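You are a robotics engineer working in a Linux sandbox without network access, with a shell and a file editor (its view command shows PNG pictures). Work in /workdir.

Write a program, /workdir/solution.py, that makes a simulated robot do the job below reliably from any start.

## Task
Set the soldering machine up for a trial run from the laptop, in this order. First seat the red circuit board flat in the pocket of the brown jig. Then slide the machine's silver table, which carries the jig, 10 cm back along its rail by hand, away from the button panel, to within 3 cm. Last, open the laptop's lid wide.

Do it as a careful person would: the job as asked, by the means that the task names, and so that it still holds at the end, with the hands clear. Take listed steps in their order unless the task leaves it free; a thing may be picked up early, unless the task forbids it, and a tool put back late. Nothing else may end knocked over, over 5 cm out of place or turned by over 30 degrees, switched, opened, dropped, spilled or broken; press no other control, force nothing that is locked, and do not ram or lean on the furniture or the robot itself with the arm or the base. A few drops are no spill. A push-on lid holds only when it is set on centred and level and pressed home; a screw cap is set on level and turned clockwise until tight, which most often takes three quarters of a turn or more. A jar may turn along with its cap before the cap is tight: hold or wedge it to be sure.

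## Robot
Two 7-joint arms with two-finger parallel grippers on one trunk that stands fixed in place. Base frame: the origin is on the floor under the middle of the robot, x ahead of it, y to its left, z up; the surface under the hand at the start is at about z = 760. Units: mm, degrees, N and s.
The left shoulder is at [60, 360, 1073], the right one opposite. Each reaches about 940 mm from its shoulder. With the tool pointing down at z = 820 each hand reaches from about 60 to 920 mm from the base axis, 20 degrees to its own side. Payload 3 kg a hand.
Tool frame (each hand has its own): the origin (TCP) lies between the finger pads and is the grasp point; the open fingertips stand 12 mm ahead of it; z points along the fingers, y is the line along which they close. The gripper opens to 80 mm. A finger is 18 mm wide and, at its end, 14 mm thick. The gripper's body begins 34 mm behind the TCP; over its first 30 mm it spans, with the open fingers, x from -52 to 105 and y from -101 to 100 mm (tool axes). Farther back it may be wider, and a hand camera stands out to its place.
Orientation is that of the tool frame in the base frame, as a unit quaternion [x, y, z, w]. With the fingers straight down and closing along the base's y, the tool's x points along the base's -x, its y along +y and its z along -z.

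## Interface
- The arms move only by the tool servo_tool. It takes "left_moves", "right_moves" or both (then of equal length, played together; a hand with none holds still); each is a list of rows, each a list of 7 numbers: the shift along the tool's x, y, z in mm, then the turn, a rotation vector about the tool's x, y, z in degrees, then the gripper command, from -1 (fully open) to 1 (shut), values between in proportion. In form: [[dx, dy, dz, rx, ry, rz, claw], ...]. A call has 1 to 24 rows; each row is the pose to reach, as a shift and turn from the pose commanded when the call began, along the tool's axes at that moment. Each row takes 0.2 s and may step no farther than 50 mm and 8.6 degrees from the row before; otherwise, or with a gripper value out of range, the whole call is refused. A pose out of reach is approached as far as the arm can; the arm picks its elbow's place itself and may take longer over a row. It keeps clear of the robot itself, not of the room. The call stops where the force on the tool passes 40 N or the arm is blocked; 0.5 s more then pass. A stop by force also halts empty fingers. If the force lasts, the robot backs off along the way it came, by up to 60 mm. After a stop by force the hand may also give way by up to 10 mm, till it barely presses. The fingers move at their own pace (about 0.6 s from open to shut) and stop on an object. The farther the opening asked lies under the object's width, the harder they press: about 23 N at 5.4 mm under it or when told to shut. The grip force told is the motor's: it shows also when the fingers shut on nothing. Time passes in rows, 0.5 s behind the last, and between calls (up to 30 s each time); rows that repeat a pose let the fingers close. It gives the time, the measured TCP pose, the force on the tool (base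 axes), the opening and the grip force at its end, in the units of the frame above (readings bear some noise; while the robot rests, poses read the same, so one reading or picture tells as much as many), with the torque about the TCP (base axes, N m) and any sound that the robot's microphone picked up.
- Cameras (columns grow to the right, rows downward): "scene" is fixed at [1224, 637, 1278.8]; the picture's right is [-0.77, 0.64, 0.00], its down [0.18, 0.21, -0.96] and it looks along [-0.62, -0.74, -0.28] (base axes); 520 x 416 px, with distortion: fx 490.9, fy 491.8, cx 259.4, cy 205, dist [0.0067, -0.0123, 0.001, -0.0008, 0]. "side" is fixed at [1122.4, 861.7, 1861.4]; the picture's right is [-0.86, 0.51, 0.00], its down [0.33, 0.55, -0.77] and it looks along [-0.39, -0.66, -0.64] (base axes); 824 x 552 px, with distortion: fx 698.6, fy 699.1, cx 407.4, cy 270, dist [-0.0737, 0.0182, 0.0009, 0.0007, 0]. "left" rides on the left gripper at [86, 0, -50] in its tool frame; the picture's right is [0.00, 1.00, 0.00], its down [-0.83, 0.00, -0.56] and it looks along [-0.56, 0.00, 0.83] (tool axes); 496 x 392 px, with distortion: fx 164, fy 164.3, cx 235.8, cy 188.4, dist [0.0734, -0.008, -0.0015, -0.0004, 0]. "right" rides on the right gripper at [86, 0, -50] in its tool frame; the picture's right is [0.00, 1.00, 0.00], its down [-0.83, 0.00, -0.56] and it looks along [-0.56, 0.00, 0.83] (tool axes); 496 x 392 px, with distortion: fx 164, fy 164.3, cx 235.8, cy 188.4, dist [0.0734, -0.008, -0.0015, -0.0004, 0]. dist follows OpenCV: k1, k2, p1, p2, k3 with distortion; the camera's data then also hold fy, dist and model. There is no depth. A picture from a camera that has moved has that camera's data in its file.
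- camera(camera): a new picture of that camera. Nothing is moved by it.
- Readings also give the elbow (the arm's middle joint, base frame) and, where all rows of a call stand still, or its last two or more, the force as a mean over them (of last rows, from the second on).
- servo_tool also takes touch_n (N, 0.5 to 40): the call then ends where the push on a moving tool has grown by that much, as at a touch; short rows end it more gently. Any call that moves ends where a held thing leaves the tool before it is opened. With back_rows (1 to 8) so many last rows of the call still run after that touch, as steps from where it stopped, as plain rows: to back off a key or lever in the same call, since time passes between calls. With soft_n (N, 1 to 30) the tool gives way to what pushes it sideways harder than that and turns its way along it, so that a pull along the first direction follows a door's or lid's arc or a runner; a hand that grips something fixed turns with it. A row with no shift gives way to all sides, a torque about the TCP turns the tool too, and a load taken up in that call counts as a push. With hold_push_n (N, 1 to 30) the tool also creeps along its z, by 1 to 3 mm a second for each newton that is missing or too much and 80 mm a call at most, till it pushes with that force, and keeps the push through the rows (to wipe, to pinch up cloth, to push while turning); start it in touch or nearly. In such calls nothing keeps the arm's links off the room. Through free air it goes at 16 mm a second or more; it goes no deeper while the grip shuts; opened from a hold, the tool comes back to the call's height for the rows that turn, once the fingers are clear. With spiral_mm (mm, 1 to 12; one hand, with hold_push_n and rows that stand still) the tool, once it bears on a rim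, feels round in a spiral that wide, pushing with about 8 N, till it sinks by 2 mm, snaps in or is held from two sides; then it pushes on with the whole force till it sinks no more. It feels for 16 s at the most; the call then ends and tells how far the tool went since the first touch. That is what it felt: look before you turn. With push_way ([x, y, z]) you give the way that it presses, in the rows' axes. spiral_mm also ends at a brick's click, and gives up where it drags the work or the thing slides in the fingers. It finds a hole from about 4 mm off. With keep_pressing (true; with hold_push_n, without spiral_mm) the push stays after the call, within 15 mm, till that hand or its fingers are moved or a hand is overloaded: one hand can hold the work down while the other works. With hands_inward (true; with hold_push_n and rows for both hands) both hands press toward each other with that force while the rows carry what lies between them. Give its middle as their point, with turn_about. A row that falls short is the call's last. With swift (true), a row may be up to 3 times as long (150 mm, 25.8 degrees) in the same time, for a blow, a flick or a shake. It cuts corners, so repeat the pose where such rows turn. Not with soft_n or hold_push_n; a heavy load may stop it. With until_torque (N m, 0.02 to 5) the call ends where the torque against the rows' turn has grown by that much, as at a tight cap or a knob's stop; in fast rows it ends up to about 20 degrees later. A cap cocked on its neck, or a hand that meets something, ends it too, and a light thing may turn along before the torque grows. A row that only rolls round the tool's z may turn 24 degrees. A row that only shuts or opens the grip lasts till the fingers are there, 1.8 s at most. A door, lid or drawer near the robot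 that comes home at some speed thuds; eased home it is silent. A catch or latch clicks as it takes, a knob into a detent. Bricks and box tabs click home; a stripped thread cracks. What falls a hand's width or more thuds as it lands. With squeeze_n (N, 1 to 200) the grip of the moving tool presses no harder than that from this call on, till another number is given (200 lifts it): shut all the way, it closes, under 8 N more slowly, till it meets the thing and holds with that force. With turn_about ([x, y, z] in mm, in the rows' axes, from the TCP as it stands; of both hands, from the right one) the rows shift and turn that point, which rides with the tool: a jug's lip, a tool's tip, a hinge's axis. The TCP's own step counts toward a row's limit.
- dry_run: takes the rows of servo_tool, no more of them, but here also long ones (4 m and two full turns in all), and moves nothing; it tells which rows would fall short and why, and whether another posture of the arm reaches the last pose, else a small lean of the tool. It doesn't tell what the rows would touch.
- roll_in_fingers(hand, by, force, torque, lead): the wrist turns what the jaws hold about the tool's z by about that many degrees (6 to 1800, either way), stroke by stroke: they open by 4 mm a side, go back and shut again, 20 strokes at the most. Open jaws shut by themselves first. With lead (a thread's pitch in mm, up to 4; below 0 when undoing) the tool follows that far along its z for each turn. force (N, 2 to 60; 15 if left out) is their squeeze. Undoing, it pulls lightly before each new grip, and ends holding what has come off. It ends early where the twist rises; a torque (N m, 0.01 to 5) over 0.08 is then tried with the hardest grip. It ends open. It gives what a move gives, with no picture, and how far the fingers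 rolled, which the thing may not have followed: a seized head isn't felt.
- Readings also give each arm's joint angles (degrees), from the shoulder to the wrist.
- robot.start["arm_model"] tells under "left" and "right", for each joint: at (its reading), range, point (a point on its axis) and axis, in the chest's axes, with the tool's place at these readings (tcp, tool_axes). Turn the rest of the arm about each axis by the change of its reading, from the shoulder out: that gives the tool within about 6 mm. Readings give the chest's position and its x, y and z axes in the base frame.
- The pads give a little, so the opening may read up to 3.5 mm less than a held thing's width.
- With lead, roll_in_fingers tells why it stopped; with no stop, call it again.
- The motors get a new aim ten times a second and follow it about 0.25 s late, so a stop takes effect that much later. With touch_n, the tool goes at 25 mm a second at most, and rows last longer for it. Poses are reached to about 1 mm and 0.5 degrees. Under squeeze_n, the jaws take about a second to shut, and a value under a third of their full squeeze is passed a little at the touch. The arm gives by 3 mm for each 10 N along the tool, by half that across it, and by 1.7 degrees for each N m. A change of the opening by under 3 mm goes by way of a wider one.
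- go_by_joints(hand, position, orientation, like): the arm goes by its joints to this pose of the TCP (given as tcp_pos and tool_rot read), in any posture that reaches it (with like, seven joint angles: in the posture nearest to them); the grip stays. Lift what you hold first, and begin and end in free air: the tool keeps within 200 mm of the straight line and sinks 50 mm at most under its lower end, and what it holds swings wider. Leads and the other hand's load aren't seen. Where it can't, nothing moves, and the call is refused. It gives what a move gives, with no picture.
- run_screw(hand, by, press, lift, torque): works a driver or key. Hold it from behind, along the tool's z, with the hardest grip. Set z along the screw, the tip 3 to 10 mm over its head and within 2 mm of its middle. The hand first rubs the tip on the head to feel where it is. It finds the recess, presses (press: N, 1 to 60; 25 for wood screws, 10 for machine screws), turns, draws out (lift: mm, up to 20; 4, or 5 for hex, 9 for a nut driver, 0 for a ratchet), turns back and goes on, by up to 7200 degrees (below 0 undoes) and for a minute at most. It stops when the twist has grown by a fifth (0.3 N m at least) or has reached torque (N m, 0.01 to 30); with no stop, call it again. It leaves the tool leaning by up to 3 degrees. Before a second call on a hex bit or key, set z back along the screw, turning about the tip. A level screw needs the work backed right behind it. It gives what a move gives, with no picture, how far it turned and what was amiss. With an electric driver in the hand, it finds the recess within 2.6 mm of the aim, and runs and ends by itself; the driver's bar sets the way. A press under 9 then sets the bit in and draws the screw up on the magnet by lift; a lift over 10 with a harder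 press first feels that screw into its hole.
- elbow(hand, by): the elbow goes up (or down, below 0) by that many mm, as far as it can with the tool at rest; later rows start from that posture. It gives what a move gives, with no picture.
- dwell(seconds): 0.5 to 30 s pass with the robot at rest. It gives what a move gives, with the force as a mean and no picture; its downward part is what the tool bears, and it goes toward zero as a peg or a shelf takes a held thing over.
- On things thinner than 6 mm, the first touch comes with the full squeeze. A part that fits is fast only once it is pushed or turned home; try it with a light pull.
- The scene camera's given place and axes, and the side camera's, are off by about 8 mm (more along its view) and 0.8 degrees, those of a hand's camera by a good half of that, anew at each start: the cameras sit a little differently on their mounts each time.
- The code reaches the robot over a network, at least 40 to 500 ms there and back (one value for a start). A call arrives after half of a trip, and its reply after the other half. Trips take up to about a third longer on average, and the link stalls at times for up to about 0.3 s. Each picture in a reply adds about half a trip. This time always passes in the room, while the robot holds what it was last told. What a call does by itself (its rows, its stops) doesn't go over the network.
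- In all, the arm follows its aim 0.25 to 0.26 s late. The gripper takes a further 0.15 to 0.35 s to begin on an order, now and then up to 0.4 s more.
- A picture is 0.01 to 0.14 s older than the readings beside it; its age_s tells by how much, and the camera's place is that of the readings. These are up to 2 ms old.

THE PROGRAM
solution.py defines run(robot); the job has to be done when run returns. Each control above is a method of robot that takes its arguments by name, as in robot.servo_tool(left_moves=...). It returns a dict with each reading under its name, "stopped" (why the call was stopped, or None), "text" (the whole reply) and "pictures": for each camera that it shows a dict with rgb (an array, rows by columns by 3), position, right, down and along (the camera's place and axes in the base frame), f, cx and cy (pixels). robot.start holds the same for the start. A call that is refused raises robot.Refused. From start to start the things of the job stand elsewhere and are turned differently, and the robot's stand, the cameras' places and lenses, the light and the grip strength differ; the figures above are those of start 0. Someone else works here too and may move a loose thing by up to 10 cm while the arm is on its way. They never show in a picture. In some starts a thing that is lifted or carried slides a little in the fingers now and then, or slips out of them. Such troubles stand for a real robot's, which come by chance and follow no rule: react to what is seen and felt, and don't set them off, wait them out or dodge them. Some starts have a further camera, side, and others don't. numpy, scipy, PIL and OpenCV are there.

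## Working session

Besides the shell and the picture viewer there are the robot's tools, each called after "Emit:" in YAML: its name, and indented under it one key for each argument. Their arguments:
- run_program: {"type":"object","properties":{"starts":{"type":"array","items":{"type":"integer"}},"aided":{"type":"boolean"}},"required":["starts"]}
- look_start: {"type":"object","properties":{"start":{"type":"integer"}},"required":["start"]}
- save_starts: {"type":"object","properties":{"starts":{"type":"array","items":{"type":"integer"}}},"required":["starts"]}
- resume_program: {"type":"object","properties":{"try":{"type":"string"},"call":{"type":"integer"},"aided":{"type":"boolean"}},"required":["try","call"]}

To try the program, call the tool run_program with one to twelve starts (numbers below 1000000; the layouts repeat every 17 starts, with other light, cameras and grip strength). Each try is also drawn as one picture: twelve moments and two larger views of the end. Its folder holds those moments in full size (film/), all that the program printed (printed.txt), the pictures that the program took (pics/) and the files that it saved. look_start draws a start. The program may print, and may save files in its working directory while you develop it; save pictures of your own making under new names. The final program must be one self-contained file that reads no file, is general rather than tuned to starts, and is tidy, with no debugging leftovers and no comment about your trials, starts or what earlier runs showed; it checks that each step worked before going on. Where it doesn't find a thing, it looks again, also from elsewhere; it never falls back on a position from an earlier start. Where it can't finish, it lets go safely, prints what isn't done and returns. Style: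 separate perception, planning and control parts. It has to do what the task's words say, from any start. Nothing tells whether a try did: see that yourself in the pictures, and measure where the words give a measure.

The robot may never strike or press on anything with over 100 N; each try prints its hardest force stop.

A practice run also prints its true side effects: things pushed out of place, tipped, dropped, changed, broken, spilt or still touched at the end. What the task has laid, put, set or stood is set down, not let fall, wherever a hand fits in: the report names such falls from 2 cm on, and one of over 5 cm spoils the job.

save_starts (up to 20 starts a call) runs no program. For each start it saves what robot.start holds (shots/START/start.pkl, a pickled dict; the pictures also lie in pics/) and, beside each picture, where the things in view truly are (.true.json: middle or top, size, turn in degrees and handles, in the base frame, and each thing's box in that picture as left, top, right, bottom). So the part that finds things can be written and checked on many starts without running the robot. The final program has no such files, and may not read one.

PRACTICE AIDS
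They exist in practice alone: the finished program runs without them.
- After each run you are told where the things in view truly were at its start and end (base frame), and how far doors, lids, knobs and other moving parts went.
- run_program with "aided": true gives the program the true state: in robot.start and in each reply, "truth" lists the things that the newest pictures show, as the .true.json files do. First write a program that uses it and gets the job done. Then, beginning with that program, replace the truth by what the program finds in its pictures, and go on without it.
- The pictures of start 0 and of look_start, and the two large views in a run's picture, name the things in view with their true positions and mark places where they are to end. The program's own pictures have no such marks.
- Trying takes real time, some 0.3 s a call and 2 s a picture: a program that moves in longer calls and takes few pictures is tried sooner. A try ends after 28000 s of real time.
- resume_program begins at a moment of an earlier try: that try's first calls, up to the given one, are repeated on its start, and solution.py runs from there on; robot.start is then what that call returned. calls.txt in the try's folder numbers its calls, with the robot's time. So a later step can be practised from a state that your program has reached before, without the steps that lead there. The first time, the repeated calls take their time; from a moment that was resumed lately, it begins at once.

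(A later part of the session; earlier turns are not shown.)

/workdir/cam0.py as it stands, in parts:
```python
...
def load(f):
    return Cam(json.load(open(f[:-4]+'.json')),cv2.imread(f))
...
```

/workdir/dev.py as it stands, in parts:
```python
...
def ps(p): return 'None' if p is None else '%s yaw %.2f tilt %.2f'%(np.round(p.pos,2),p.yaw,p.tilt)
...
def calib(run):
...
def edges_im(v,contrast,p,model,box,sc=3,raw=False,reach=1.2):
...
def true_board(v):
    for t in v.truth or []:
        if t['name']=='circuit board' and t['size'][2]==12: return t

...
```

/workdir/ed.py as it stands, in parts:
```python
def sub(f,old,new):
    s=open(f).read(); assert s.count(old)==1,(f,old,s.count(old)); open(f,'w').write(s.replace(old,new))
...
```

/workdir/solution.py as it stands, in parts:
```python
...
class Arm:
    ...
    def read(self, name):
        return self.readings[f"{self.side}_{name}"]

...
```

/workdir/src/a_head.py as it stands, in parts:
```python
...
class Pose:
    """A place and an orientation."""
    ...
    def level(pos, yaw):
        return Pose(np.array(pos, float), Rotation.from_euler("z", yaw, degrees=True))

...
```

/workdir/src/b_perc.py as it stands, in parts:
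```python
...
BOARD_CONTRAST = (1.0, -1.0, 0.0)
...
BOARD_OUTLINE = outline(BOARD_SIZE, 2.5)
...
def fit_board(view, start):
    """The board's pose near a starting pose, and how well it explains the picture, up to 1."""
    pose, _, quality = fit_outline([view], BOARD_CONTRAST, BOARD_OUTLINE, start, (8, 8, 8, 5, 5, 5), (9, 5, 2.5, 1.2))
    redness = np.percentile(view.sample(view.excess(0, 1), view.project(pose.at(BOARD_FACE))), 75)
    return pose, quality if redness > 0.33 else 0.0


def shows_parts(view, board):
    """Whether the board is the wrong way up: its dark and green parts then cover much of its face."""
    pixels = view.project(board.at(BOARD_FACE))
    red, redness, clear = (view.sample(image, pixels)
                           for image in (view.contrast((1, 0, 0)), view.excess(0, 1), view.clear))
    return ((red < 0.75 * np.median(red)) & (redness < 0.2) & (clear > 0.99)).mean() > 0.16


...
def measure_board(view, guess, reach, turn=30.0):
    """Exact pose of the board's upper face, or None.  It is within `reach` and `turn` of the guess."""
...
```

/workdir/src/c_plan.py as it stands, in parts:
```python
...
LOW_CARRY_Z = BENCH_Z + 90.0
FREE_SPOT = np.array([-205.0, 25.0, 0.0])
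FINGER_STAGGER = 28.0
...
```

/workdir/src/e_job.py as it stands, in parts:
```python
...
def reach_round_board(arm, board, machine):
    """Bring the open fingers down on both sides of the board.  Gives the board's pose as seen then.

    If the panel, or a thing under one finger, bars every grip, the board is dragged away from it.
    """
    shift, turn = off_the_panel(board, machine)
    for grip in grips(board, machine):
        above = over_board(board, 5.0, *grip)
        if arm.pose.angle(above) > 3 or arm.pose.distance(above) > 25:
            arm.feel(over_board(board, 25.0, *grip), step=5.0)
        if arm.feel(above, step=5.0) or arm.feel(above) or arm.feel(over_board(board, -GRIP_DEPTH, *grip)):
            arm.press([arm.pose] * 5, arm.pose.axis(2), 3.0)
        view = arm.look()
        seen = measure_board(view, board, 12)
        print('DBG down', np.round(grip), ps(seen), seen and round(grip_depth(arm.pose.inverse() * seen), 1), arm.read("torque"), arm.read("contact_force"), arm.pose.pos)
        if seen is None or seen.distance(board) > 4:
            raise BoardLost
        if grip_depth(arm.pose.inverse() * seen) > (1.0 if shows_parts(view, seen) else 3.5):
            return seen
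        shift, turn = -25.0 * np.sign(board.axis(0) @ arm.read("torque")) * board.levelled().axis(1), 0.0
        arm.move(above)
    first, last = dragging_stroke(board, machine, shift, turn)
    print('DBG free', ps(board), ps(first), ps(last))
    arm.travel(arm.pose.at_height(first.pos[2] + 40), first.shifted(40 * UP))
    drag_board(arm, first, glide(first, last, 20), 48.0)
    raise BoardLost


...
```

```bash
cd /workdir && cat src/b_perc.py
```

```text
# ======================================================================================
# Perception
# ======================================================================================

MOUNT_SIGMA = np.array([0.5, 0.5, 0.5, 4.0, 4.0, 7.0])
JIG_CONTRAST = (2.5, -1.0, -1.0)
BOARD_CONTRAST = (1.0, -1.0, 0.0)
LID_CONTRAST = (0.5, 0.0, 0.5)
# A held board shows its red side face to the camera, and so seems to lie a little nearer to it.
SIDE_FACE_SHIFT = np.array([-0.9, 0.0, 0.0])


class Eye:
    """What is learnt about one hand camera: how it really sits on its mount, and its colour cast.

    The bias is the level shift between the places told of the camera and of the hand.  The cast is
    read off the gripper's grey housing, which fills the bottom of each picture.
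    """

    def __init__(self, picture, tool):
        offset, along = picture["position"] - tool.at(CAMERA_PLACE), np.array(picture["along"])
        self.bias = offset - along * offset[2] / along[2]
        self.mount = np.zeros(6)
        housing = picture["rgb"][-len(picture["rgb"]) // 14:].reshape(-1, 3) + 1.0
        self.gains = 1 / np.median(housing / housing.mean(1, keepdims=True), 0)


class View:
    """One picture of a hand camera, with the pose and the opening of the hand that took it."""

    def __init__(self, picture, eye, tool, gap):
        self.eye, self.tool = eye, tool
        self.rgb = (picture["rgb"] * eye.gains).astype(np.float32)
        axes = np.array([picture["right"], picture["down"], picture["along"]], float).T
        self.camera = Pose(picture["position"] - eye.bias, Rotation.from_matrix(axes))
        self.focal = np.array([picture["f"], picture.get("fy", picture["f"])])
        self.centre = np.array([picture["cx"], picture["cy"]])
        self.distortion = np.array(picture.get("dist", np.zeros(5)), float)
        self.clear = np.zeros(self.rgb.shape[:2], np.float32)
        self.clear[2:int(0.9 * len(self.clear)), 2:-2] = 1
        for side in (-1, 1):
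            tip = [(x, side * (gap / 2 + y), z) for x in (-10, 10) for y in (-1, 15) for z in (-8, 13)]
            root = [(x, side * (gap / 2 + y), -30) for x in (-12, 12) for y in (3, 28)]
            self.hide(tool.at(tip + root))

    def project(self, points, mount=None):
        """Pixels of points in the base frame; far off the picture for those out of sight."""
        mount = self.eye.mount if mount is None else mount
        camera = self.camera * Pose(mount[3:], Rotation.from_rotvec(mount[:3], degrees=True))
        local = (np.asarray(points) - camera.pos) @ camera.rot.as_matrix()
        depth = np.maximum(local[..., 2], 1e-3)
        x, y = local[..., 0] / depth, local[..., 1] / depth
        hidden = x * x + y * y > 4.5
        x, y = np.where(hidden, 0.0, x), np.where(hidden, 0.0, y)
        k1, k2, p1, p2, k3 = self.distortion
        r2 = x * x + y * y
        radial = 1 + r2 * (k1 + r2 * (k2 + r2 * k3))
        bent = np.stack([x * radial + 2 * p1 * x * y + p2 * (r2 + 2 * x * x),
                         y * radial + 2 * p2 * x * y + p1 * (r2 + 2 * y * y)], -1)
        return np.where(hidden[..., None], -1000.0, bent * self.focal + self.centre)

    @staticmethod
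    def sample(image, pixels):
        grid = pixels.reshape(pixels.shape[0], -1, 2).astype(np.float32)
        return cv2.remap(image, grid[..., 0], grid[..., 1], cv2.INTER_LINEAR).reshape(pixels.shape[:-1])

    def contrast(self, weights):
        return self.rgb @ np.float32(weights)

    def excess(self, channel, other):
        """By what share one colour channel exceeds another, for each pixel."""
        soft = cv2.GaussianBlur(self.rgb, (0, 0), 0.8)
        return (soft[..., channel] - soft[..., other]) / (np.maximum(soft[..., channel], soft[..., other]) + 15)

    def hide(self, corners):
        """Leave out of all later measurements what lies behind a solid with these corners."""
        hull = cv2.convexHull(np.int32(self.project(corners)))
        cv2.fillConvexPoly(self.clear, hull, 0)
        cv2.polylines(self.clear, [hull], True, 0, 4 if self.eye.mount.any() else 12)


def ramp(values, no, yes):
    """Evidence from -1 (at `no`) to 1 (at `yes`)."""
    return np.clip(2 * (values - no) / (yes - no) - 1, -1, 1).astype(np.float32)


def search_level(view, evidence, centre, reach, step, yaws, size, hole=None):
    """Best level placement of a rectangle (a frame, with `hole`) near `centre` and at its height.

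    The evidence should be 1 on the shape and -1 around it.  Gives the pose and a score up to 1.
    """
    margin = 0.15 * min(size)
    radius = int(np.hypot(*size) / 2 / step + margin / step) + 1
    span = np.arange(-int(reach / step) - radius, int(reach / step) + radius + 1) * step
    grid = np.stack([*np.meshgrid(span, span, indexing="ij"), np.zeros((len(span),) * 2)], -1) + centre
    plan = view.sample(evidence * view.clear, view.project(grid))
    gx, gy = np.meshgrid(*[np.arange(-radius, radius + 1) * step] * 2, indexing="ij")
    best = (None, -1.0)
    for yaw in yaws:
        c, s = np.cos(np.radians(yaw)), np.sin(np.radians(yaw))
        x, y = np.abs(c * gx + s * gy), np.abs(c * gy - s * gx)
        shape = (x < size[0] / 2) & (y < size[1] / 2)
        if hole:
            shape &= (x > hole[0] / 2) | (y > hole[1] / 2)
        around = (x < size[0] / 2 + margin) & (y < size[1] / 2 + margin) & ~shape
        stencil = np.float32(shape / shape.sum() - around / around.sum()) / 2
        scores = cv2.matchTemplate(plan, stencil, cv2.TM_CCORR)
        i, j = np.unravel_index(scores.argmax(), scores.shape)
        if scores[i, j] > best[1]:
            best = (Pose.level(grid[i + radius, j + radius], yaw), float(scores[i, j]))
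    return best


def outline(size, spacing, notches=(0.0, 0.0), outward=1):
    """Points on a rectangle's sides, rows of: place, direction along the side, direction off the face."""
    rows = []
    for axis, sign in itertools.product((0, 1), (-1, 1)):
        along, across = np.eye(3)[axis], sign * np.eye(3)[1 - axis]
        half = size[axis] / 2 - spacing
        for t in np.linspace(-half, half, int(2 * half / spacing) + 1):
            if not notches[axis] or abs(t) > notches[axis] / 2 + spacing:
                rows.append([t * along + size[1 - axis] / 2 * across, along, outward * across])
    return np.array(rows)


JIG_OUTSIDE = outline(JIG_SIZE, 3.0, JIG_NOTCHES)
JIG_OUTLINE = np.concatenate([JIG_OUTSIDE, outline(POCKET_SIZE, 3.0, JIG_NOTCHES, -1)])
BOARD_OUTLINE = outline(BOARD_SIZE, 2.5)
BOARD_FACE = np.array(list(itertools.product(np.linspace(-0.9, 0.9, 20), repeat=2))) @ np.diag(BOARD_CORNERS[0])[:2]
LID_OUTLINE = outline(LID_SIZE, 10.0)


def find_edges(view, image, pose, model, reach, mount):
    """Where the picture falls off most steeply across each model edge, within `reach` mm.

    Gives the model points that were seen, their edge pixels and normals, and how many were in sight.
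    """
    points = pose.at(model[:, 0])
    pixels = view.project(points, mount)
    along = view.project(points + pose.rot.apply(model[:, 1]), mount) - pixels
    off = view.project(points + pose.rot.apply(model[:, 2]), mount) - pixels
    along /= np.linalg.norm(along, axis=1, keepdims=True) + 1e-9
    normal = np.stack([-along[:, 1], along[:, 0]], 1)
    scale = (normal * off).sum(1)
    normal *= np.sign(scale)[:, None]
    limit = np.clip(reach * np.abs(scale), 2.0, 25.0)[:, None]
    steps = np.arange(-np.ceil(limit.max()) - 2, np.ceil(limit.max()) + 2.1, 0.5)
    line = pixels[:, None] + steps[None, :, None] * normal[:, None]
    profile = np.mean([view.sample(image, line + t * along[:, None]) for t in (-2, -1, 0, 1, 2)], 0)
    fall = -np.gradient(cv2.GaussianBlur(profile, (9, 1), 1.5), axis=1)
    window = np.abs(steps) <= limit
    peak = np.where(window, fall * (1 - 0.4 * (steps / limit) ** 2), -np.inf).argmax(1)
    rows = np.arange(len(peak))
    before, top, after = (fall[rows, peak + k] for k in (-1, 0, 1))
    offset = steps[peak] + 0.25 * np.clip((after - before) / np.maximum(2 * top - before - after, 1e-6), -2, 2)
    found = pixels + offset[:, None] * normal
    in_sight = np.minimum(view.sample(view.clear, pixels), view.sample(view.clear, found)) > 0.99
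    seen = in_sight & (top > 1.2) & (top >= before) & (top >= after)
    return model[seen, 0], found[seen], normal[seen], int(in_sight.sum())


def fit_outline(views, contrast, model, guess, sigma, reaches, calibrate=False):
    """Refine a pose until the model's edges lie on those of the pictures.

    `sigma` tells how far the guess may be off: shifts, then turns, along the thing's own axes.
    With `calibrate` the camera's mount is fitted too.  Gives the pose, the mount, and the share of
    the outline in sight that lies on an edge.
    """
    images = [view.contrast(contrast) for view in views]
    known_mount = views[0].eye.mount
    sigma = np.concatenate([sigma, MOUNT_SIGMA]) if calibrate else np.array(sigma, float)
    state = np.concatenate([np.zeros(6), known_mount]) if calibrate else np.zeros(6)

    def unpack(values):
        moved = guess * Pose(values[:3], Rotation.from_rotvec(values[3:6], degrees=True))
        return moved, values[6:] if calibrate else known_mount

    def misses(values, edges):
        pose, mount = unpack(values)
        return np.concatenate([((view.project(pose.at(points), mount) - found) * normal).sum(1)
                               for view, (points, found, normal, _) in zip(views, edges) if len(points)])

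    def cost(values, edges, slack):
        miss = misses(values, edges)
        robust = np.sign(miss) * slack * np.sqrt(np.log1p((miss / slack) ** 2))
        return np.concatenate([robust, values / sigma])

    for reach in reaches:
        pose, mount = unpack(state)
        edges = [find_edges(view, image, pose, model, reach, mount) for view, image in zip(views, images)]
        if sum(len(found[0]) for found in edges) < 20:
            return guess, known_mount, 0.0
        slack = max(0.4, reach / 4)
        state = least_squares(cost, state, args=(edges, slack), x_scale=sigma, method="lm", xtol=1e-4).x
    in_sight = max(sum(found[3] for found in edges), len(views) * len(model) / 2)
    return (*unpack(state), float((np.abs(misses(state, edges)) < 1.0).sum() / in_sight))


def brown_evidence(view):
    warm = view.excess(0, 1)
    return np.minimum(np.minimum(ramp(warm, 0.04, 0.12), ramp(warm, 0.5, 0.4)),
                      np.minimum(ramp(view.excess(1, 2), -0.1, -0.03), ramp(view.excess(1, 2), 0.35, 0.25)))


def spot_jig(view):
    """Rough pose of the jig's top from afar, or None."""
    middle = BENCH_Z + TABLE_HEIGHT + 0.7 * JIG_HEIGHT
    centre = np.array([*(view.tool.pos[:2] + (150, 0)), middle])
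    pose, score = search_level(view, brown_evidence(view), centre, 330, 4.0, range(-90, 90, 6),
                               (JIG_SIZE[0] + 12, JIG_SIZE[1] + 4))
    return facing(pose, 0.0).shifted(0.3 * JIG_HEIGHT * UP) if score > 0.6 else None


def measure_jig(view, guess):
    """Pose of the empty jig's top from close by, or None."""
    found, _ = search_level(view, brown_evidence(view), guess.pos, 120, 2.0, guess.yaw + np.arange(-44, 45, 2), JIG_SIZE)
    fits = [fit_outline([view], JIG_CONTRAST, JIG_OUTLINE, found * Pose.level((x, y, 0), 0),
                        (5, 5, 6, 0.4, 0.4, 3), (5, 3, 1.5)) for x in (-7, 0, 7, 14) for y in (-5, 0, 5)]
    pose, _, quality = max(fits, key=lambda fit: fit[2])
    print('DBG   mjig', round(quality, 2))
    return pose.levelled() if quality > 0.65 else None


def calibrate_on_jig(views, guess):
    """Fit the camera's mount and the jig's pose together.  The views must differ in orientation."""
    eye, points = views[0].eye, JIG_OUTSIDE[::10, 0]
    sightings = [(view, measure_jig(view, guess)) for view in views]
    sightings = [(view, view.project(seen.at(points))) for view, seen in sightings if seen]
    if len(sightings) < 3:
        return None

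    def misses(values):
        placed = (guess * Pose.level(values[:3], values[3])).at(points)
        return np.concatenate([(view.project(placed, values[4:]) - pixels).ravel() for view, pixels in sightings]
                              + [values[4:] / MOUNT_SIGMA])

    rough = least_squares(misses, np.zeros(10), loss="soft_l1").x
    eye.mount = rough[4:]
    pose, eye.mount, quality = fit_outline(views, JIG_CONTRAST, JIG_OUTLINE, guess * Pose.level(rough[:3], rough[3]),
                                           (10, 10, 10, 0.02, 0.02, 3), (3, 2, 1.2, 1.2), calibrate=True)
    print('DBG   calib', round(quality, 2))
    return pose.levelled() if quality > 0.6 else None


def red_evidence(view):
    """Red by its hue, and by its strength as well: shaded brown has nearly the hue of glossy red."""
    hue = np.minimum(ramp(view.excess(0, 1), 0.15, 0.4), ramp(view.excess(2, 1), 0.45, 0.3))
    strength = cv2.GaussianBlur(view.contrast(BOARD_CONTRAST), (0, 0), 0.8)
    vivid = strength[(view.excess(0, 1) > 0.5) & (view.clear > 0)]
    full = np.percentile(vivid, 70) if len(vivid) > 100 else 100.0
    return np.minimum(hue, ramp(strength, 0.15 * full, 0.65 * full))


def patch_poses(view, evidence):
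    """The poses, however tilted, at which the board would cover one of the patches of evidence."""
    patches = cv2.morphologyEx(np.uint8(evidence * view.clear > 0), cv2.MORPH_CLOSE, np.ones((3, 3), np.uint8))
    lens = np.array([[view.focal[0], 0, view.centre[0]], [0, view.focal[1], view.centre[1]], [0, 0, 1]])
    for contour in cv2.findContours(patches, cv2.RETR_EXTERNAL, cv2.CHAIN_APPROX_SIMPLE)[0]:
        corners = cv2.convexHull(contour, clockwise=True)[:, 0]
        if len(corners) < 4 or cv2.contourArea(corners) < 200:
            continue
        while len(corners) > 4:
            corners = max((np.delete(corners, k, 0) for k in range(len(corners))), key=cv2.contourArea)
        for first in (0, 1):
            _, turns, places, _ = cv2.solvePnPGeneric(BOARD_CORNERS, np.roll(corners, first, 0).astype(float), lens,
                                                      view.distortion, flags=cv2.SOLVEPNP_IPPE)
            for turn, place in zip(turns, places):
                if np.isfinite(turn).all() and np.isfinite(place).all():
                    yield view.camera * Pose(place.ravel(), Rotation.from_rotvec(turn.ravel()))


def fit_board(view, start):
    """The board's pose near a starting pose, and how well it explains the picture, up to 1."""
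    pose, _, quality = fit_outline([view], BOARD_CONTRAST, BOARD_OUTLINE, start, (8, 8, 8, 5, 5, 5), (9, 5, 2.5, 1.2))
    redness = np.percentile(view.sample(view.excess(0, 1), view.project(pose.at(BOARD_FACE))), 75)
    return pose, quality if redness > 0.33 else 0.0


def shows_parts(view, board):
    """Whether the board is the wrong way up: its dark and green parts then cover much of its face."""
    pixels = view.project(board.at(BOARD_FACE))
    red, redness, clear = (view.sample(image, pixels)
                           for image in (view.contrast((1, 0, 0)), view.excess(0, 1), view.clear))
    return ((red < 0.75 * np.median(red)) & (redness < 0.2) & (clear > 0.99)).mean() > 0.16


def search_board(view, centres, reach, allowed, guesses=()):
    """Pose of the board's upper face at an allowed place, or None.  It lies within `reach` of a centre."""
    red = red_evidence(view)
    starts = [search_level(view, red, centre, reach, 2.0 if reach < 150 else 4.0, range(first, first + 90, 6),
                           BOARD_SIZE)[0] for centre in centres for first in (-45, 45)]
    fits = [fit_board(view, start) for start in (*guesses, *starts, *patch_poses(view, red))]
    fits = [(pose, quality - pose.tilt / 400) for pose, quality in fits
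            if allowed(pose) and (quality > 0.7 or quality > 0.55 and shows_parts(view, pose))]
    print('DBG   search', [(ps(p), round(q, 2)) for p, q in sorted(fits, key=lambda fit: -fit[1])[:1]])
    return max(fits, key=lambda fit: fit[1])[0] if fits else None


def measure_board(view, guess, reach, turn=30.0):
    """Exact pose of the board's upper face, or None.  It is within `reach` and `turn` of the guess."""
    def near(found):
        return found.distance(guess) < reach and facing(found, guess.yaw).angle(guess) < turn

    pose, quality = fit_board(view, guess)
    print('DBG   fit', round(quality, 2))
    if quality < 0.82 or not near(pose):
        pose = search_board(view, [guess.pos], reach, near, [guess])
    return pose and facing(pose, guess.yaw)


def board_in_hand(view, held):
    """The held board's pose in the tool frame, as the picture shows it now."""
    seen = measure_board(view, view.tool * held, 25)
    print('DBG held', ps(seen and view.tool.inverse() * seen))
    return (view.tool.inverse() * seen).shifted(SIDE_FACE_SHIFT) if seen else held


def remeasure_jig(view, guess, model):
    """Pose of the jig's top by some of its edges, from a guess that is good to a few mm, or None."""
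    pose, _, quality = fit_outline([view], JIG_CONTRAST, model, guess, (3, 3, 0.5, 0.2, 0.2, 2), (6, 3, 1.2))
    print('DBG   jigfit', round(quality, 2), ps(pose))
    return pose.levelled() if quality > 0.5 else None


def measure_laptop(view):
    """Pose of the shut lid's top, x pointing away from the robot to the hinge, or None."""
    green, brightness = view.excess(1, 0), view.rgb.mean(2)
    bench = np.median(brightness[green > 0.08]) if (green > 0.08).any() else 60.0
    silver = np.minimum(ramp(np.abs(green), 0.13, 0.05), ramp(brightness, 1.1 * bench, 1.6 * bench))
    centre = np.array([*(view.tool.pos[:2] + (130, 0)), BENCH_Z + LAPTOP_HEIGHT])
    pose, score = search_level(view, silver, centre, 300, 5.0, range(-60, 61, 3), (LID_SIZE[0] + 15, LID_SIZE[1]))
    if score < 0.65:
        return None
    pose, _, quality = fit_outline([view], LID_CONTRAST, LID_OUTLINE, pose.shifted(8 * pose.axis(0)),
                                   (10, 10, 4, 0.3, 0.3, 3), (14, 8, 4))
    return pose.levelled() if quality > 0.5 else None


def measure_lid_angle(view, hinge):
    """How far the lid stands open, or None: its lit screen is bright or blue, unlike what is around it."""
    blue = np.minimum(ramp(view.excess(2, 0), 0.07, 0.17), ramp(view.excess(1, 0), 0.05, 0.15))
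    blue = np.minimum(blue, ramp(view.rgb[..., 2], 70, 110))
    brightest = np.percentile(view.rgb[..., 2], 99)
    lit = np.maximum(blue, ramp(view.rgb[..., 2], 0.8 * brightest, 0.97 * brightest))
    x, y = np.meshgrid(*[np.linspace(-0.62, 0.62, 50)] * 2)
    inside = np.maximum(np.abs(x), np.abs(y)) < 0.5
    points = np.stack([x * SCREEN_SIZE[0] - SCREEN_RADIUS, y * SCREEN_SIZE[1], 0 * x + HINGE_DEPTH - LID_THICKNESS], -1)
    best = (None, 0.35)
    for angle in range(40, 141):
        pixels = view.project(lid_pose(hinge, angle).at(points.reshape(-1, 3))).reshape(*x.shape, 2)
        light = view.sample(lit * view.clear, pixels)
        score = (light[inside].mean() - light[~inside].mean()) / 2
        if score > best[1] and (view.sample(blue, pixels)[inside] > 0).mean() > 0.08:
            best = (angle, score)
    print('DBG   lid', best)
    return best[0]
```

```bash
cd /workdir && cat dev.py ed.py mk.sh spy.py stress.py; ls runs/017*; ls runs/017*/* | head -40
```

```text
import pickle, glob, numpy as np, cv2
exec(open('src/a_head.py').read()+open('src/b_perc.py').read().replace("print('DBG","VERB and print('DBG")+open('src/c_plan.py').read()); VERB=False; np.set_printoptions(suppress=True)
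def views(run):
    log=pickle.load(open(run+'/log.pkl','rb')); st=log[0][2]
    eyes={s:Eye(st['pictures'][s],Pose(np.array(st[s+'_tcp_pos']),Rotation.from_quat(st[s+'_tool_rot']))) for s in('left','right')}; last=st; out=[]
    for k,(n,kw,o) in enumerate(log):
        if 'left_tcp_pos' in o: last=o
        if n=='camera' and kw['camera'] in eyes:
            s=kw['camera']
            args=(o['pictures'][s],eyes[s],Pose(np.array(last[s+'_tcp_pos']),Rotation.from_quat(last[s+'_tool_rot'])),last[s+'_finger_gap']); v=View(*args); v.args=args
            v.side=s; v.k=k; v.truth=o.get('truth'); out.append(v)
    return out
def ps(p): return 'None' if p is None else '%s yaw %.2f tilt %.2f'%(np.round(p.pos,2),p.yaw,p.tilt)
def draw(v,items,sc=2):
    im=cv2.resize(np.clip(v.rgb[...,::-1]*(0.6+0.4*v.clear[...,None]),0,255).astype(np.uint8),None,fx=sc,fy=sc,interpolation=cv2.INTER_CUBIC)
    for pose,model in items:
        if pose is None: continue
        for u in v.project(pose.at(model[:,0])): cv2.circle(im,tuple(np.int32(((u+.5)*sc-.5)*16)),12,(0,255,255),-1,cv2.LINE_AA,4)
    return im
def calib(run):
    import os
    V=views(run); f='cache/'+run.split('/')[-1]+'.pkl'
    if os.path.exists(f):
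        m,p,y=pickle.load(open(f,'rb')); V[0].eye.mount=m; j=Pose.level(p,y)
    else:
        j=measure_jig(V[1],facing(spot_jig(V[0]),0)); j=calibrate_on_jig(V[1:6],j)
        pickle.dump((V[0].eye.mount,j.pos,j.yaw),open(f,'wb'))
    for v in V: v.__init__(*v.args)
    return V,j
def edges_im(v,contrast,p,model,box,sc=3,raw=False,reach=1.2):
    pts,found,n,ins=find_edges(v,v.contrast(contrast),p,model,reach,v.eye.mount)
    miss=((v.project(p.at(pts))-found)*n).sum(1)
    c=v.contrast(contrast); im=np.clip(v.rgb[...,::-1],0,255).astype(np.uint8) if raw else cv2.cvtColor(np.clip(c*1.6+30,0,255).astype(np.uint8),cv2.COLOR_GRAY2BGR)
    im=cv2.resize(im,None,fx=sc,fy=sc,interpolation=cv2.INTER_CUBIC)
    for u in v.project(p.at(model[:,0])): cv2.circle(im,tuple(np.int32(((u+.5)*sc-.5)*16)),10,(255,255,0),-1,cv2.LINE_AA,4)
    for u,mm in zip(found,miss): cv2.circle(im,tuple(np.int32(((u+.5)*sc-.5)*16)),20,(0,255,0) if abs(mm)<1 else (0,0,255),-1,cv2.LINE_AA,4)
    x0,y0,x1,y1=box
    return im[y0*sc:y1*sc,x0*sc:x1*sc]

def true_board(v):
    for t in v.truth or []:
        if t['name']=='circuit board' and t['size'][2]==12: return t

def allruns(first='runs/008'):
    seen=set()
    for run in sorted(glob.glob('runs/*_start*'),reverse=True):
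        s=run.split('start')[1]
        if s in seen or not glob.glob(run+'/log.pkl') or run<first: continue
        seen.add(s); yield run
def sub(f,old,new):
    s=open(f).read(); assert s.count(old)==1,(f,old,s.count(old)); open(f,'w').write(s.replace(old,new))
def between(f,a,b,new):
    s=open(f).read(); i=s.index(a); j=s.index(b,i) if b else len(s); open(f,'w').write(s[:i]+new+s[j:])
A,B,C,D,E=['src/'+n+'.py' for n in('a_head','b_perc','c_plan','d_ctrl','e_job')]
cat src/[a-e]_*.py spy.py $@ > solution.py

import pickle as _pk, traceback as _tb
class _Spy:
    def __init__(s,r): s._r=r; s.log=[('start',{},r.start)]; s.start=r.start; s.Refused=r.Refused
    def __getattr__(s,n):
        f=getattr(s._r,n)
        def g(**kw):
            o=f(**kw); s.log.append((n,kw,o)); return o
        return g
_run=run
def run(robot):
    import sys, io
    s=_Spy(robot); old=sys.stdout; sys.stdout=open('log.txt','w')
    try: _run(s)
    except Exception: old.write(_tb.format_exc()[-900:])
    finally:
        sys.stdout.close(); sys.stdout=old; _pk.dump(s.log,open('log.pkl','wb'))
def ps(p): return 'None' if not p else '%s yaw %.2f tilt %.2f'%(np.round(p.pos,2),p.yaw,p.tilt)
np.set_printoptions(suppress=True)

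# ---- dev only: let the board go at chosen points of the route, many times in one try
import random as _rnd
_carry=carry; _drops=[]; ATTEMPTS=24; _N=4
def _tb_(arm):
    o=arm.robot.camera(camera='scene'); T=o.get('truth',[])+arm.robot.camera(camera=arm.side).get('truth',[])
    for t in T:
        if t['name']=='circuit board' and t['size'][2]==12: return (t['centre'],t['yaw'],t['tilt'])
def carry(arm,*goals,step=40.0):
    if len(goals)>1 and len(_drops)<_N and holds_board(arm) and arm.side=='left' and goals[-1].pos[0]>700:
        R=_rnd.Random(int(arm.eye.gains[0]*1e7)+len(_drops))
        if arm.pose.pos[0]>660: _carry(arm,goals[0],goals[-1].shifted((-205,0,0)),step=step)
        else: _carry(arm,*goals[:-1],step=step)
        poses=interpolate(arm.pose,goals[-1:],step,8.0)+[goals[-1]]
        k=R.randrange(0,3); _drops.append(k); off=R.uniform(-20,20)
        _carry(arm,arm.pose.shifted((off,0,0)),step=step)
        poses=interpolate(arm.pose,goals[-1:],step,8.0)+[goals[-1]]
        rows=arm._rows(arm.pose,poses)
        for r in rows['left_moves'][k:]: r[6]=-1.0
        arm.readings.update(arm.robot.servo_tool(**rows)); arm.opening=FULL_GAP
        arm.readings.update(arm.robot.dwell(seconds=1.0))
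        print('DBG DROP',poses[k].pos.round(),_tb_(arm))
        raise BoardLost
    _carry(arm,*goals,step=step)
def slide_table(arm,jig): raise Failure('stress end')
runs/017_start112:
calls.txt
film
film.png
log.pkl
log.txt
pics
printed.txt
solution.py

runs/017_start113:
calls.txt
film
film.png
log.pkl
log.txt
pics
printed.txt
solution.py

runs/017_start114:
calls.txt
film
film.png
log.pkl
log.txt
pics
printed.txt
solution.py

runs/017_start115:
calls.txt
film
film.png
log.pkl
log.txt
pics
printed.txt
solution.py
runs/017_start112/calls.txt
runs/017_start112/film.png
runs/017_start112/log.pkl
runs/017_start112/log.txt
runs/017_start112/printed.txt
runs/017_start112/solution.py
runs/017_start113/calls.txt
runs/017_start113/film.png
runs/017_start113/log.pkl
runs/017_start113/log.txt
runs/017_start113/printed.txt
runs/017_start113/solution.py
runs/017_start114/calls.txt
runs/017_start114/film.png
runs/017_start114/log.pkl
runs/017_start114/log.txt
runs/017_start114/printed.txt
runs/017_start114/solution.py
runs/017_start115/calls.txt
runs/017_start115/film.png
runs/017_start115/log.pkl
runs/017_start115/log.txt
runs/017_start115/printed.txt
runs/017_start115/solution.py

runs/017_start112/film:
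00_0s.png
01_47s.png
02_66s.png
03_104s.png
04_128s.png
05_181s.png
06_230s.png
07_323s.png
08_405s.png
09_566s.png
10_665s.png
11_759s.png

runs/017_start112/pics:
```

```bash
cd /workdir && cat > d14.py <<'EOF'
from dev import *
V,j=calib('runs/017_start112')
for n,v in enumerate(V[-12:]):
    print(n,v.k,v.tool.pos.round(),round(v.args[3]),true_board(v) and (true_board(v)['centre'],true_board(v)['yaw'],true_board(v)['tilt']))
EOF
python d14.py; tail -32 runs/017_start112/log.txt | cut -c1-200
```

```text
0 370 [ 593.  246. 1060.] 80 ([621.0, 234.0, 765.0], -112.0, 178)
1 373 [617. 234. 900.] 80 ([621.0, 234.0, 765.0], -112.0, 178)
2 375 [619. 233. 801.] 80 ([621.0, 234.0, 765.0], -112.0, 178)
3 381 [589. 247. 774.] 80 ([621.0, 234.0, 765.0], -112.0, 178)
4 386 [ 590.  249. 1062.] 80 ([621.0, 234.0, 765.0], -112.0, 178)
5 389 [617. 232. 901.] 80 ([621.0, 234.0, 765.0], -112.0, 178)
6 391 [619. 237. 799.] 80 ([621.0, 234.0, 765.0], -112.0, 178)
7 397 [589. 246. 774.] 80 ([621.0, 234.0, 765.0], -112.0, 178)
8 402 [ 593.  248. 1062.] 80 ([621.0, 234.0, 765.0], -112.0, 178)
9 405 [619. 237. 899.] 80 ([621.0, 234.0, 765.0], -112.0, 178)
10 407 [620. 230. 802.] 80 ([621.0, 234.0, 765.0], -112.0, 178)
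11 413 [589. 246. 774.] 80 ([621.0, 234.0, 765.0], -112.0, 178)
DBG   fit 0.87
DBG close 110.0 [619.57 233.97 765.7 ] yaw -21.79 tilt 1.29
DBG   fit 0.78
DBG   search [('[618.48 234.59 766.29] yaw -22.08 tilt 2.45', 0.81)]
DBG close 22.0 [618.48 234.59 766.29] yaw -22.08 tilt 2.45
DBG   fit 0.39
DBG   search []
DBG down [-32.   0.   0.] None None [0.11, -0.08, 0.07] [-0.9, -0.4, 2.9] [589.4 247.1 773.9]
DBG lost 80.0 [589.4 247.1 773.9]
DBG   search [('[617.08 233.6  773.89] yaw -21.39 tilt 3.86', 0.78)]
DBG spot [617.08 233.6  773.89] yaw -21.39 tilt 3.86
DBG   fit 0.89
DBG close 110.0 [619.6  234.12 765.75] yaw -21.88 tilt 1.50
DBG   fit 0.74
DBG   search [('[618.73 234.74 765.91] yaw -22.20 tilt 2.41', 0.76)]
DBG close 22.0 [618.73 234.74 765.91] yaw -22.20 tilt 2.41
DBG   fit 0.54
DBG   search []
DBG down [-32.   0.   0.] None None [0.13, -0.06, 0.07] [-1.0, 0.1, 2.6] [589.  246.3 773.9]
DBG lost 79.9 [589.  246.3 773.9]
DBG   search [('[617.29 233.71 774.18] yaw -21.33 tilt 4.33', 0.84)]
DBG spot [617.29 233.71 774.18] yaw -21.33 tilt 4.33
DBG   fit 0.94
DBG close 110.0 [619.63 234.11 765.46] yaw -21.86 tilt 1.21
DBG   fit 0.74
DBG   search [('[618.64 234.28 766.4 ] yaw 157.94 tilt 2.38', 0.76)]
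DBG close 22.0 [618.64 234.28 766.4 ] yaw -22.06 tilt 2.38
DBG   fit 0.46
DBG   search []
DBG down [-32.   0.   0.] None None [0.13, -0.02, 0.06] [-0.6, -0.6, 2.0] [588.9 245.8 774.1]
DBG lost 80.0 [588.9 245.8 774.1]
Not done: seat the board, slide the table back, open the laptop (the board would not go into the pocket).
```

```bash
cd /workdir && cat > d14.py <<'EOF'
from dev import *
V,j=calib('runs/017_start112')
g=Pose.level((619.6,234.1,765.5),-21.9)
ims=[]
for v in V[-3:]:
    p,q=fit_board(v,g); print(ps(p),q,shows_parts(v,g))
    ims.append(edges_im(v,BOARD_CONTRAST,g,BOARD_OUTLINE,(120,60,380,340),sc=2,raw=True,reach=2.5))
cv2.imwrite('v/a.png',np.hstack(ims))
EOF
python d14.py
```

```text
[619.83 234.11 764.9 ] yaw -21.87 tilt 0.97 0.8934426229508197 False
[618.55 234.3  766.54] yaw -22.06 tilt 2.43 0.7459016393442623 True
[619.75 234.86 763.9 ] yaw -23.16 tilt 2.64 0.44642857142857145 True
```

View /workdir/v/a.png

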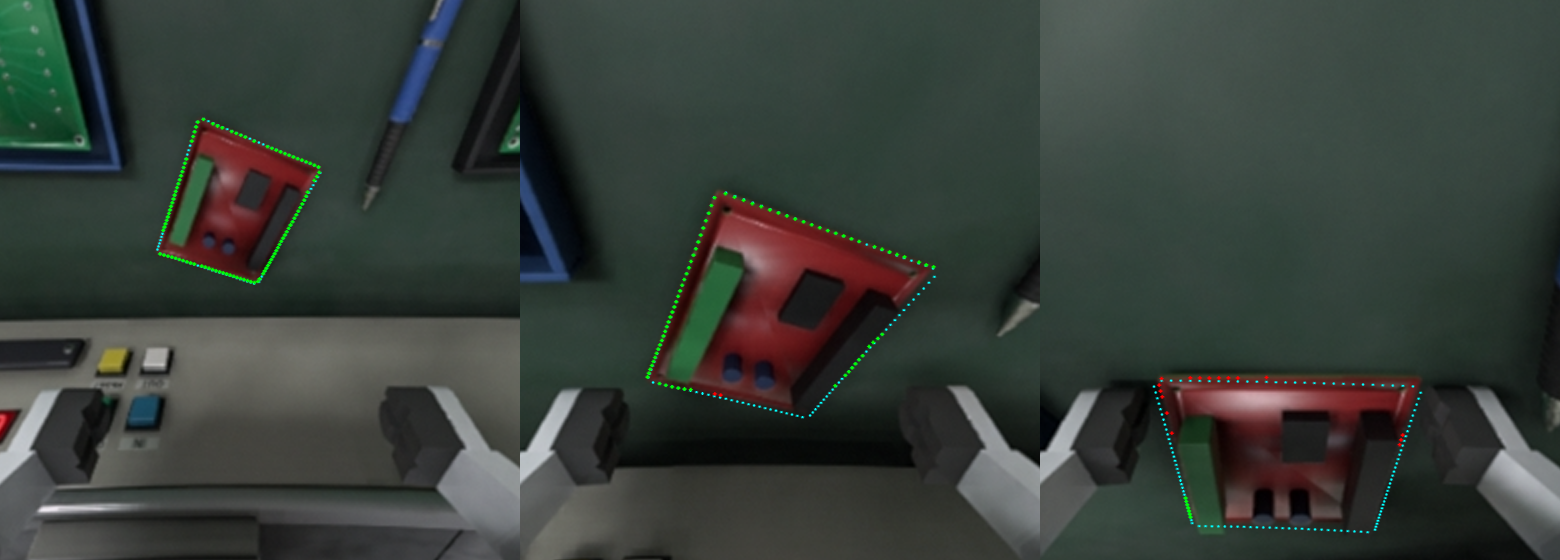

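```bash
cd /workdir && python - <<'EOF'
from ed import *
sub(B,'''def board_in_hand(view, held):''','''def board_between_fingers(view, expected):
    """The board's pose just before the grip, or None.  If it is the wrong way up, its parts may hide its edges."""
    return measure_board(view, expected, 12) or (expected if shows_parts(view, expected) else None)


def board_in_hand(view, held):''')
sub(E,"seen = measure_board(view, board, 12)","seen = board_between_fingers(view, board)")
sub(C,"FREE_SPOT = np.array([-205.0, 25.0, 0.0])","FREE_SPOT = np.array([-205.0, 15.0, 0.0])")
EOF
sh mk.sh stress.py; grep -n "" runs/017_start112/calls.txt | sed -n '365,385p' | cut -c1-120; cat summ.py
```

```text
365:365 661.4 s camera
366:366 663.3 s servo_tool
367:367 665.0 s servo_tool
368:368 667.4 s servo_tool
369:369 669.1 s servo_tool
370:370 669.5 s camera
371:371 672.5 s servo_tool
372:372 674.4 s servo_tool
373:373 674.9 s camera
374:374 677.0 s servo_tool
375:375 677.4 s camera
376:376 683.2 s servo_tool
377:377 685.1 s servo_tool
378:378 686.5 s servo_tool
379:379 688.6 s servo_tool
380:380 690.5 s servo_tool
381:381 691.0 s camera
382:382 693.0 s servo_tool
383:383 694.7 s servo_tool
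384:384 697.0 s servo_tool
385:385 698.9 s servo_tool
import pickle,sys,glob,numpy as np,re
for d in sorted(glob.glob(f'runs/{sys.argv[1]}_start*'),key=lambda d:int(d.split('start')[1])):
    t=open(d+'/log.txt').read().split('\n'); log=pickle.load(open(d+'/log.pkl','rb'))
    ev=[f"slip@{k}{[round(x) for x in o['left_tcp_pos']]}" for k,(n,kw,o) in enumerate(log) if 'left the tool' in (o.get('stopped') or '')]
    g=lambda key:[l[4+len(key):].strip() for l in t if l.startswith('DBG '+key)]
    F=max(np.linalg.norm(o[s+'_contact_force']) for n,kw,o in log for s in('left','right') if s+'_contact_force' in o)
    print(d.split('/')[1],[l for l in t if l][-1][:90].split(':')[0] if 'Done' in t[-2] else t[-2],'| n',len(log),'lost',len(g('lost')),ev,'close',len(g('close')),'low',len(g('lower')),'seat',g('seat'),'blk',len(g('blocked')),'ang',[a.split()[0] for a in g('angle')],'F',round(F))
```

```bash
cd /workdir && sh mk.sh && python -c "import ast;ast.parse(open('solution.py').read())"
```

```text
(no output)
```

Emit:
resume_program:
  try: "017_start112"
  call: 369
  aided: true

```text
start 112: the program ran to its end; ended at 857 s after 100 calls; force stops 0; side effects: pen was pushed out of place; picture: runs/018_start112/film.png
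truly, at the start (base frame, mm): circuit board middle [388.0, 97.0, 766.0], turned -169.0 degrees; jig pocket top [780.0, 220.0, 960.0], turned -90.0 degrees; sliding table middle [853.0, 200.0, 929.0], slid to -0.0 (shut 0.0, open 380.0); laptop lid middle [802.0, -315.0, 791.0], turned to -0.0 degrees (shut 0.0, open 135.0); board jig middle [780.0, 220.0, 956.0], turned -90.0 degrees; blue in button middle [694.0, 187.0, 844.0], slid to -0.0 (shut 0.0, open 3.0); green cycle button middle [694.0, 162.0, 844.0], slid to -0.0 (shut 0.0, open 3.0); white out button middle [694.0, 187.0, 812.0], slid to -0.0 (shut 0.0, open 3.0); yellow reset button middle [694.0, 161.0, 812.0], slid to -0.0 (shut 0.0, open 3.0); soldering station switch middle [689.0, 563.0, 964.0], turned to -12.0 degrees (shut -12.0, open 12.0); circuit board middle [535.0, 127.0, 769.0], turned -91.0 degrees
truly, at the end (base frame, mm): circuit board middle [881.0, 220.0, 966.0], turned -91.0 degrees; jig pocket top [881.0, 220.0, 960.0], turned -91.0 degrees; sliding table middle [953.0, 200.0, 929.0], slid to 99.5 (shut 0.0, open 380.0); laptop lid middle [962.0, -373.0, 873.0], turned to 127.3 degrees (shut 0.0, open 135.0); enter key middle [789.0, -442.0, 785.0], slid to -0.0 (shut 0.0, open 2.0); barrel plug middle [809.0, -501.0, 773.0], turned -20.0 degrees; ink pad middle [535.0, -455.0, 766.0], turned -88.0 degrees; rubber stamp middle [515.0, -350.0, 794.0], turned -85.0 degrees; laptop middle [804.0, -315.0, 772.0], turned -110.0 degrees; charger lead middle [583.0, -657.0, 767.0]; board tester cord middle [591.0, -696.0, 767.0]; board tester plug middle [723.0, -755.0, 830.0], turned -90.0 degrees; tester lid middle [361.0, -510.0, 843.0], turned to -0.0 degrees (shut 0.0, open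 105.0); job card middle [530.0, -210.0, 761.0], turned -93.0 degrees; board tester middle [365.0, -550.0, 803.0], turned -90.0 degrees; test button middle [343.0, -606.0, 813.0], slid to -0.0 (shut 0.0, open 3.0)
truly, parts that move: sliding table slides from 0 (shut) to 380 (open) mm: -0 at the start, -0 to 99.5 on the way, 99.5 at the end; laptop lid turns from 0 (shut) to 135 (open) degrees: -0 at the start, -0 to 127.3 on the way, 127.3 at the end; blue in button slides from 0 (shut) to 3 (open) mm: -0 at the start, -0 to -0 on the way, -0 at the end; green cycle button slides from 0 (shut) to 3 (open) mm: -0 at the start, -0 to -0 on the way, -0 at the end; white out button slides from 0 (shut) to 3 (open) mm: -0 at the start, -0 to -0 on the way, -0 at the end; yellow reset button slides from 0 (shut) to 3 (open) mm: -0 at the start, -0 to -0 on the way, -0 at the end; soldering station switch turns from -12 (shut) to 12 (open) degrees: -12 at the start, -12 to -12 on the way, -12 at the end; tester lid turns from 0 (shut) to 105 (open) degrees: -0 at the start, -0 to -0 on the way, -0 at the end
```

```bash
cd /workdir && cut -c1-150 runs/018_start112/log.txt | head -60; grep DROP runs/017_start11*/log.txt; python - <<'EOF'
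import pickle
for s in (112,114,115):
    log=pickle.load(open(f'runs/017_start{s}/log.pkl','rb'))
    last=None
    for k,(n,kw,o) in enumerate(log):
        for t in o.get('truth') or []:
            if t['name']=='pen':
                cur=(tuple(t['centre']),t['yaw'],tuple(t['size']))
                if cur!=last: print(s,k,cur)
                last=cur
EOF
```

```text
DBG   mjig 0.86
DBG   mjig 0.89
DBG   mjig 0.85
DBG   mjig 0.88
DBG   mjig 0.93
DBG   mjig 0.9
DBG   calib 0.81
DBG jig [780.12 220.44 971.19] yaw -0.02 tilt 0.00 [ 0.19 -0.4   0.43 -1.86 -4.88  1.76]
DBG   search [('[619.05 261.94 773.37] yaw -22.43 tilt 1.26', 0.89)]
DBG spot [619.05 261.94 773.37] yaw -22.43 tilt 1.26
DBG   fit 0.86
DBG close 110.0 [620.07 263.15 773.  ] yaw -21.54 tilt 0.28
DBG   fit 0.95
DBG close 22.0 [620.36 263.48 771.49] yaw -21.64 tilt 0.36
DBG   fit 0.94
DBG down [-20.   0.  12.] [621.19 263.11 771.27] yaw -21.63 tilt 0.05 5.2 [0.12, -0.02, 0.0] [-0.8, 0.3, 1.9] [601.1 271.  778.9]
DBG   fit 0.95
DBG held [-19.74   0.7   11.59] yaw 179.32 tilt 12.30
DBG   fit 0.93
DBG held [-19.66   1.11  11.08] yaw 179.01 tilt 12.37
DBG   jigfit 0.88 [780.56 220.57 971.16] yaw -0.11 tilt 0.03
DBG   fit 0.91
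DBG held [-20.28   0.69  11.18] yaw 179.02 tilt 12.31
DBG   jigfit 0.52 [781.62 220.41 971.22] yaw -0.03 tilt 0.01
DBG lower 10.0 [ 0.04 -0.65 14.89] yaw 0.12 tilt 0.17 0.74 False
DBG   fit 0.84
DBG held [-18.8    0.48  10.68] yaw 179.05 tilt 12.53
DBG   jigfit 0.45 [781.41 220.39 971.29] yaw -0.04 tilt 0.02
DBG lower 2.0 [-1.78  0.2  10.3 ] yaw 0.18 tilt 0.28 1.9 False
DBG   fit 0.93
DBG held [-19.07   1.03  10.94] yaw 179.23 tilt 12.51
DBG   jigfit 0.51 [781.87 220.27 971.12] yaw -0.18 tilt 0.02
DBG lower 2.0 [-0.59  0.17  8.94] yaw -0.31 tilt 0.59 0.78 False
DBG   fit 0.77
DBG   search [('[781.24 220.2  980.7 ] yaw 0.38 tilt 0.15', 0.77)]
DBG held [-18.91   0.07  10.55] yaw 178.73 tilt 12.59
DBG   jigfit 0.45 [782.43 220.18 971.27] yaw -0.38 tilt 0.01
DBG lower 2.0 [ 0.26 -0.08  9.7 ] yaw 0.56 tilt 0.15 0.61 False
DBG   fit 0.84
DBG held [-19.01   0.54  10.54] yaw 179.03 tilt 12.54
DBG   jigfit 0.45 [782.27 220.24 971.25] yaw -0.63 tilt 0.02
DBG lower 2.0 [0.04 0.14 9.64] yaw -0.08 tilt 0.14 0.2 False
DBG   jigfit 0.84 [781.32 220.38 971.22] yaw -0.66 tilt 0.06
DBG   fit 0.88
DBG seat [ 0.77 -0.87  1.61] yaw 0.19 tilt 2.09
DBG   jigfit 0.92 [781.45 220.75 971.2 ] yaw -0.69 tilt 0.07
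DBG   fit 0.93
DBG seat [-0.8  -0.57  0.17] yaw -0.12 tilt 0.38
DBG   fit 0.92
DBG   jigfit 0.84 [881.81 220.66 970.99] yaw -0.74 tilt 0.06
DBG way 100.35512301180677
DBG   jigfit 0.91 [881.84 220.8  970.92] yaw -0.69 tilt 0.08
DBG   fit 0.95
DBG seat [-1.87 -0.77  0.61] yaw -0.10 tilt 0.67
DBG lid [ 807.26 -314.37  791.09] yaw -19.95 tilt 0.00
DBG edge [ 673.5  -372.2   796.45] yaw -19.95 tilt 0.00 [ 2.35182138  1.07915723 -7.16000327]
DBG arc 0.7274389708006022 None [-3.7, 69.7, -12.8, 43.9, -30.4, 9.2, -43.9]
DBG   lid (129, np.float32(0.86709785))
DBG angle 129 [ 901.87 -348.71  791.45] yaw -19.95 tilt 0.00
Done: the board is seated, the table is slid back and the laptop is open.
runs/017_start112/log.txt:DBG DROP [ 594.  238. 1015.] ([602.0, 245.0, 766.0], -86.0, 0)
runs/017_start112/log.txt:DBG DROP [ 634.  242. 1013.] ([621.0, 234.0, 765.0], -112.0, 178)
runs/017_start113/log.txt:DBG DROP [ 644.  235. 1012.] ([652.0, 231.0, 766.0], 90.0, 0)
runs/017_start113/log.txt:DBG DROP [ 640.  283. 1013.] ([613.0, 258.0, 765.0], 155.0, 178)
runs/017_start113/log.txt:DBG DROP [ 612.  239. 1011.] ([642.0, 238.0, 766.0], 90.0, 0)
runs/017_start113/log.txt:DBG DROP [ 692.  230. 1013.] ([761.0, 220.0, 974.0], 90.0, 10)
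runs/017_start114/log.txt:DBG DROP [ 634.  334. 1012.] ([519.0, 416.0, 766.0], -136.0, 0)
runs/017_start114/log.txt:DBG DROP [ 624.  338. 1013.] ([650.0, 335.0, 766.0], -90.0, 0)
runs/017_start114/log.txt:DBG DROP [ 725.  324. 1013.] ([761.0, 322.0, 974.0], -94.0, 10)
runs/017_start114/log.txt:DBG DROP [ 605.  323. 1014.] ([616.0, 324.0, 766.0], -90.0, 0)
runs/017_start115/log.txt:DBG DROP [ 675.  333. 1009.] ([623.0, 340.0, 765.0], 29.0, 178)
runs/017_start115/log.txt:DBG DROP [ 631.  355. 1012.] ([596.0, 342.0, 766.0], 132.0, 0)
runs/017_start115/log.txt:DBG DROP [ 677.  324. 1012.] ([571.0, 458.0, 776.0], -6.0, 172)
runs/017_start115/log.txt:DBG DROP [ 703.  329. 1010.] ([631.0, 315.0, 767.0], -85.0, 2)
112 2 ((550.0, 320.0, 765.0), -8.0, (142.0, 12.0, 10.0))
114 4 ((550.0, 420.0, 765.0), -8.0, (142.0, 12.0, 10.0))
114 48 ((549.0, 420.0, 765.0), -8.0, (142.0, 12.0, 10.0))
114 59 ((549.0, 419.0, 765.0), -7.0, (142.0, 12.0, 10.0))
114 60 ((549.0, 420.0, 765.0), -7.0, (142.0, 12.0, 10.0))
114 75 ((548.0, 420.0, 765.0), -7.0, (142.0, 12.0, 10.0))
114 80 ((549.0, 421.0, 765.0), -7.0, (142.0, 12.0, 10.0))
114 87 ((558.0, 502.0, 766.0), -7.0, (142.0, 12.0, 10.0))
115 6 ((550.0, 420.0, 765.0), -8.0, (142.0, 12.0, 10.0))
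115 73 ((549.0, 420.0, 765.0), -8.0, (142.0, 12.0, 10.0))
115 75 ((549.0, 420.0, 765.0), -7.0, (142.0, 12.0, 10.0))
115 76 ((545.0, 420.0, 765.0), -6.0, (142.0, 12.0, 10.0))
115 77 ((546.0, 420.0, 770.0), -6.0, (142.0, 12.0, 10.0))
115 79 ((540.0, 420.0, 765.0), -3.0, (142.0, 12.0, 10.0))
115 99 ((540.0, 408.0, 765.0), 9.0, (142.0, 12.0, 10.0))
115 100 ((540.0, 408.0, 765.0), 10.0, (142.0, 12.0, 10.0))
115 133 ((529.0, 444.0, 765.0), 17.0, (142.0, 12.0, 10.0))
115 159 ((529.0, 445.0, 765.0), 16.0, (142.0, 12.0, 10.0))
```

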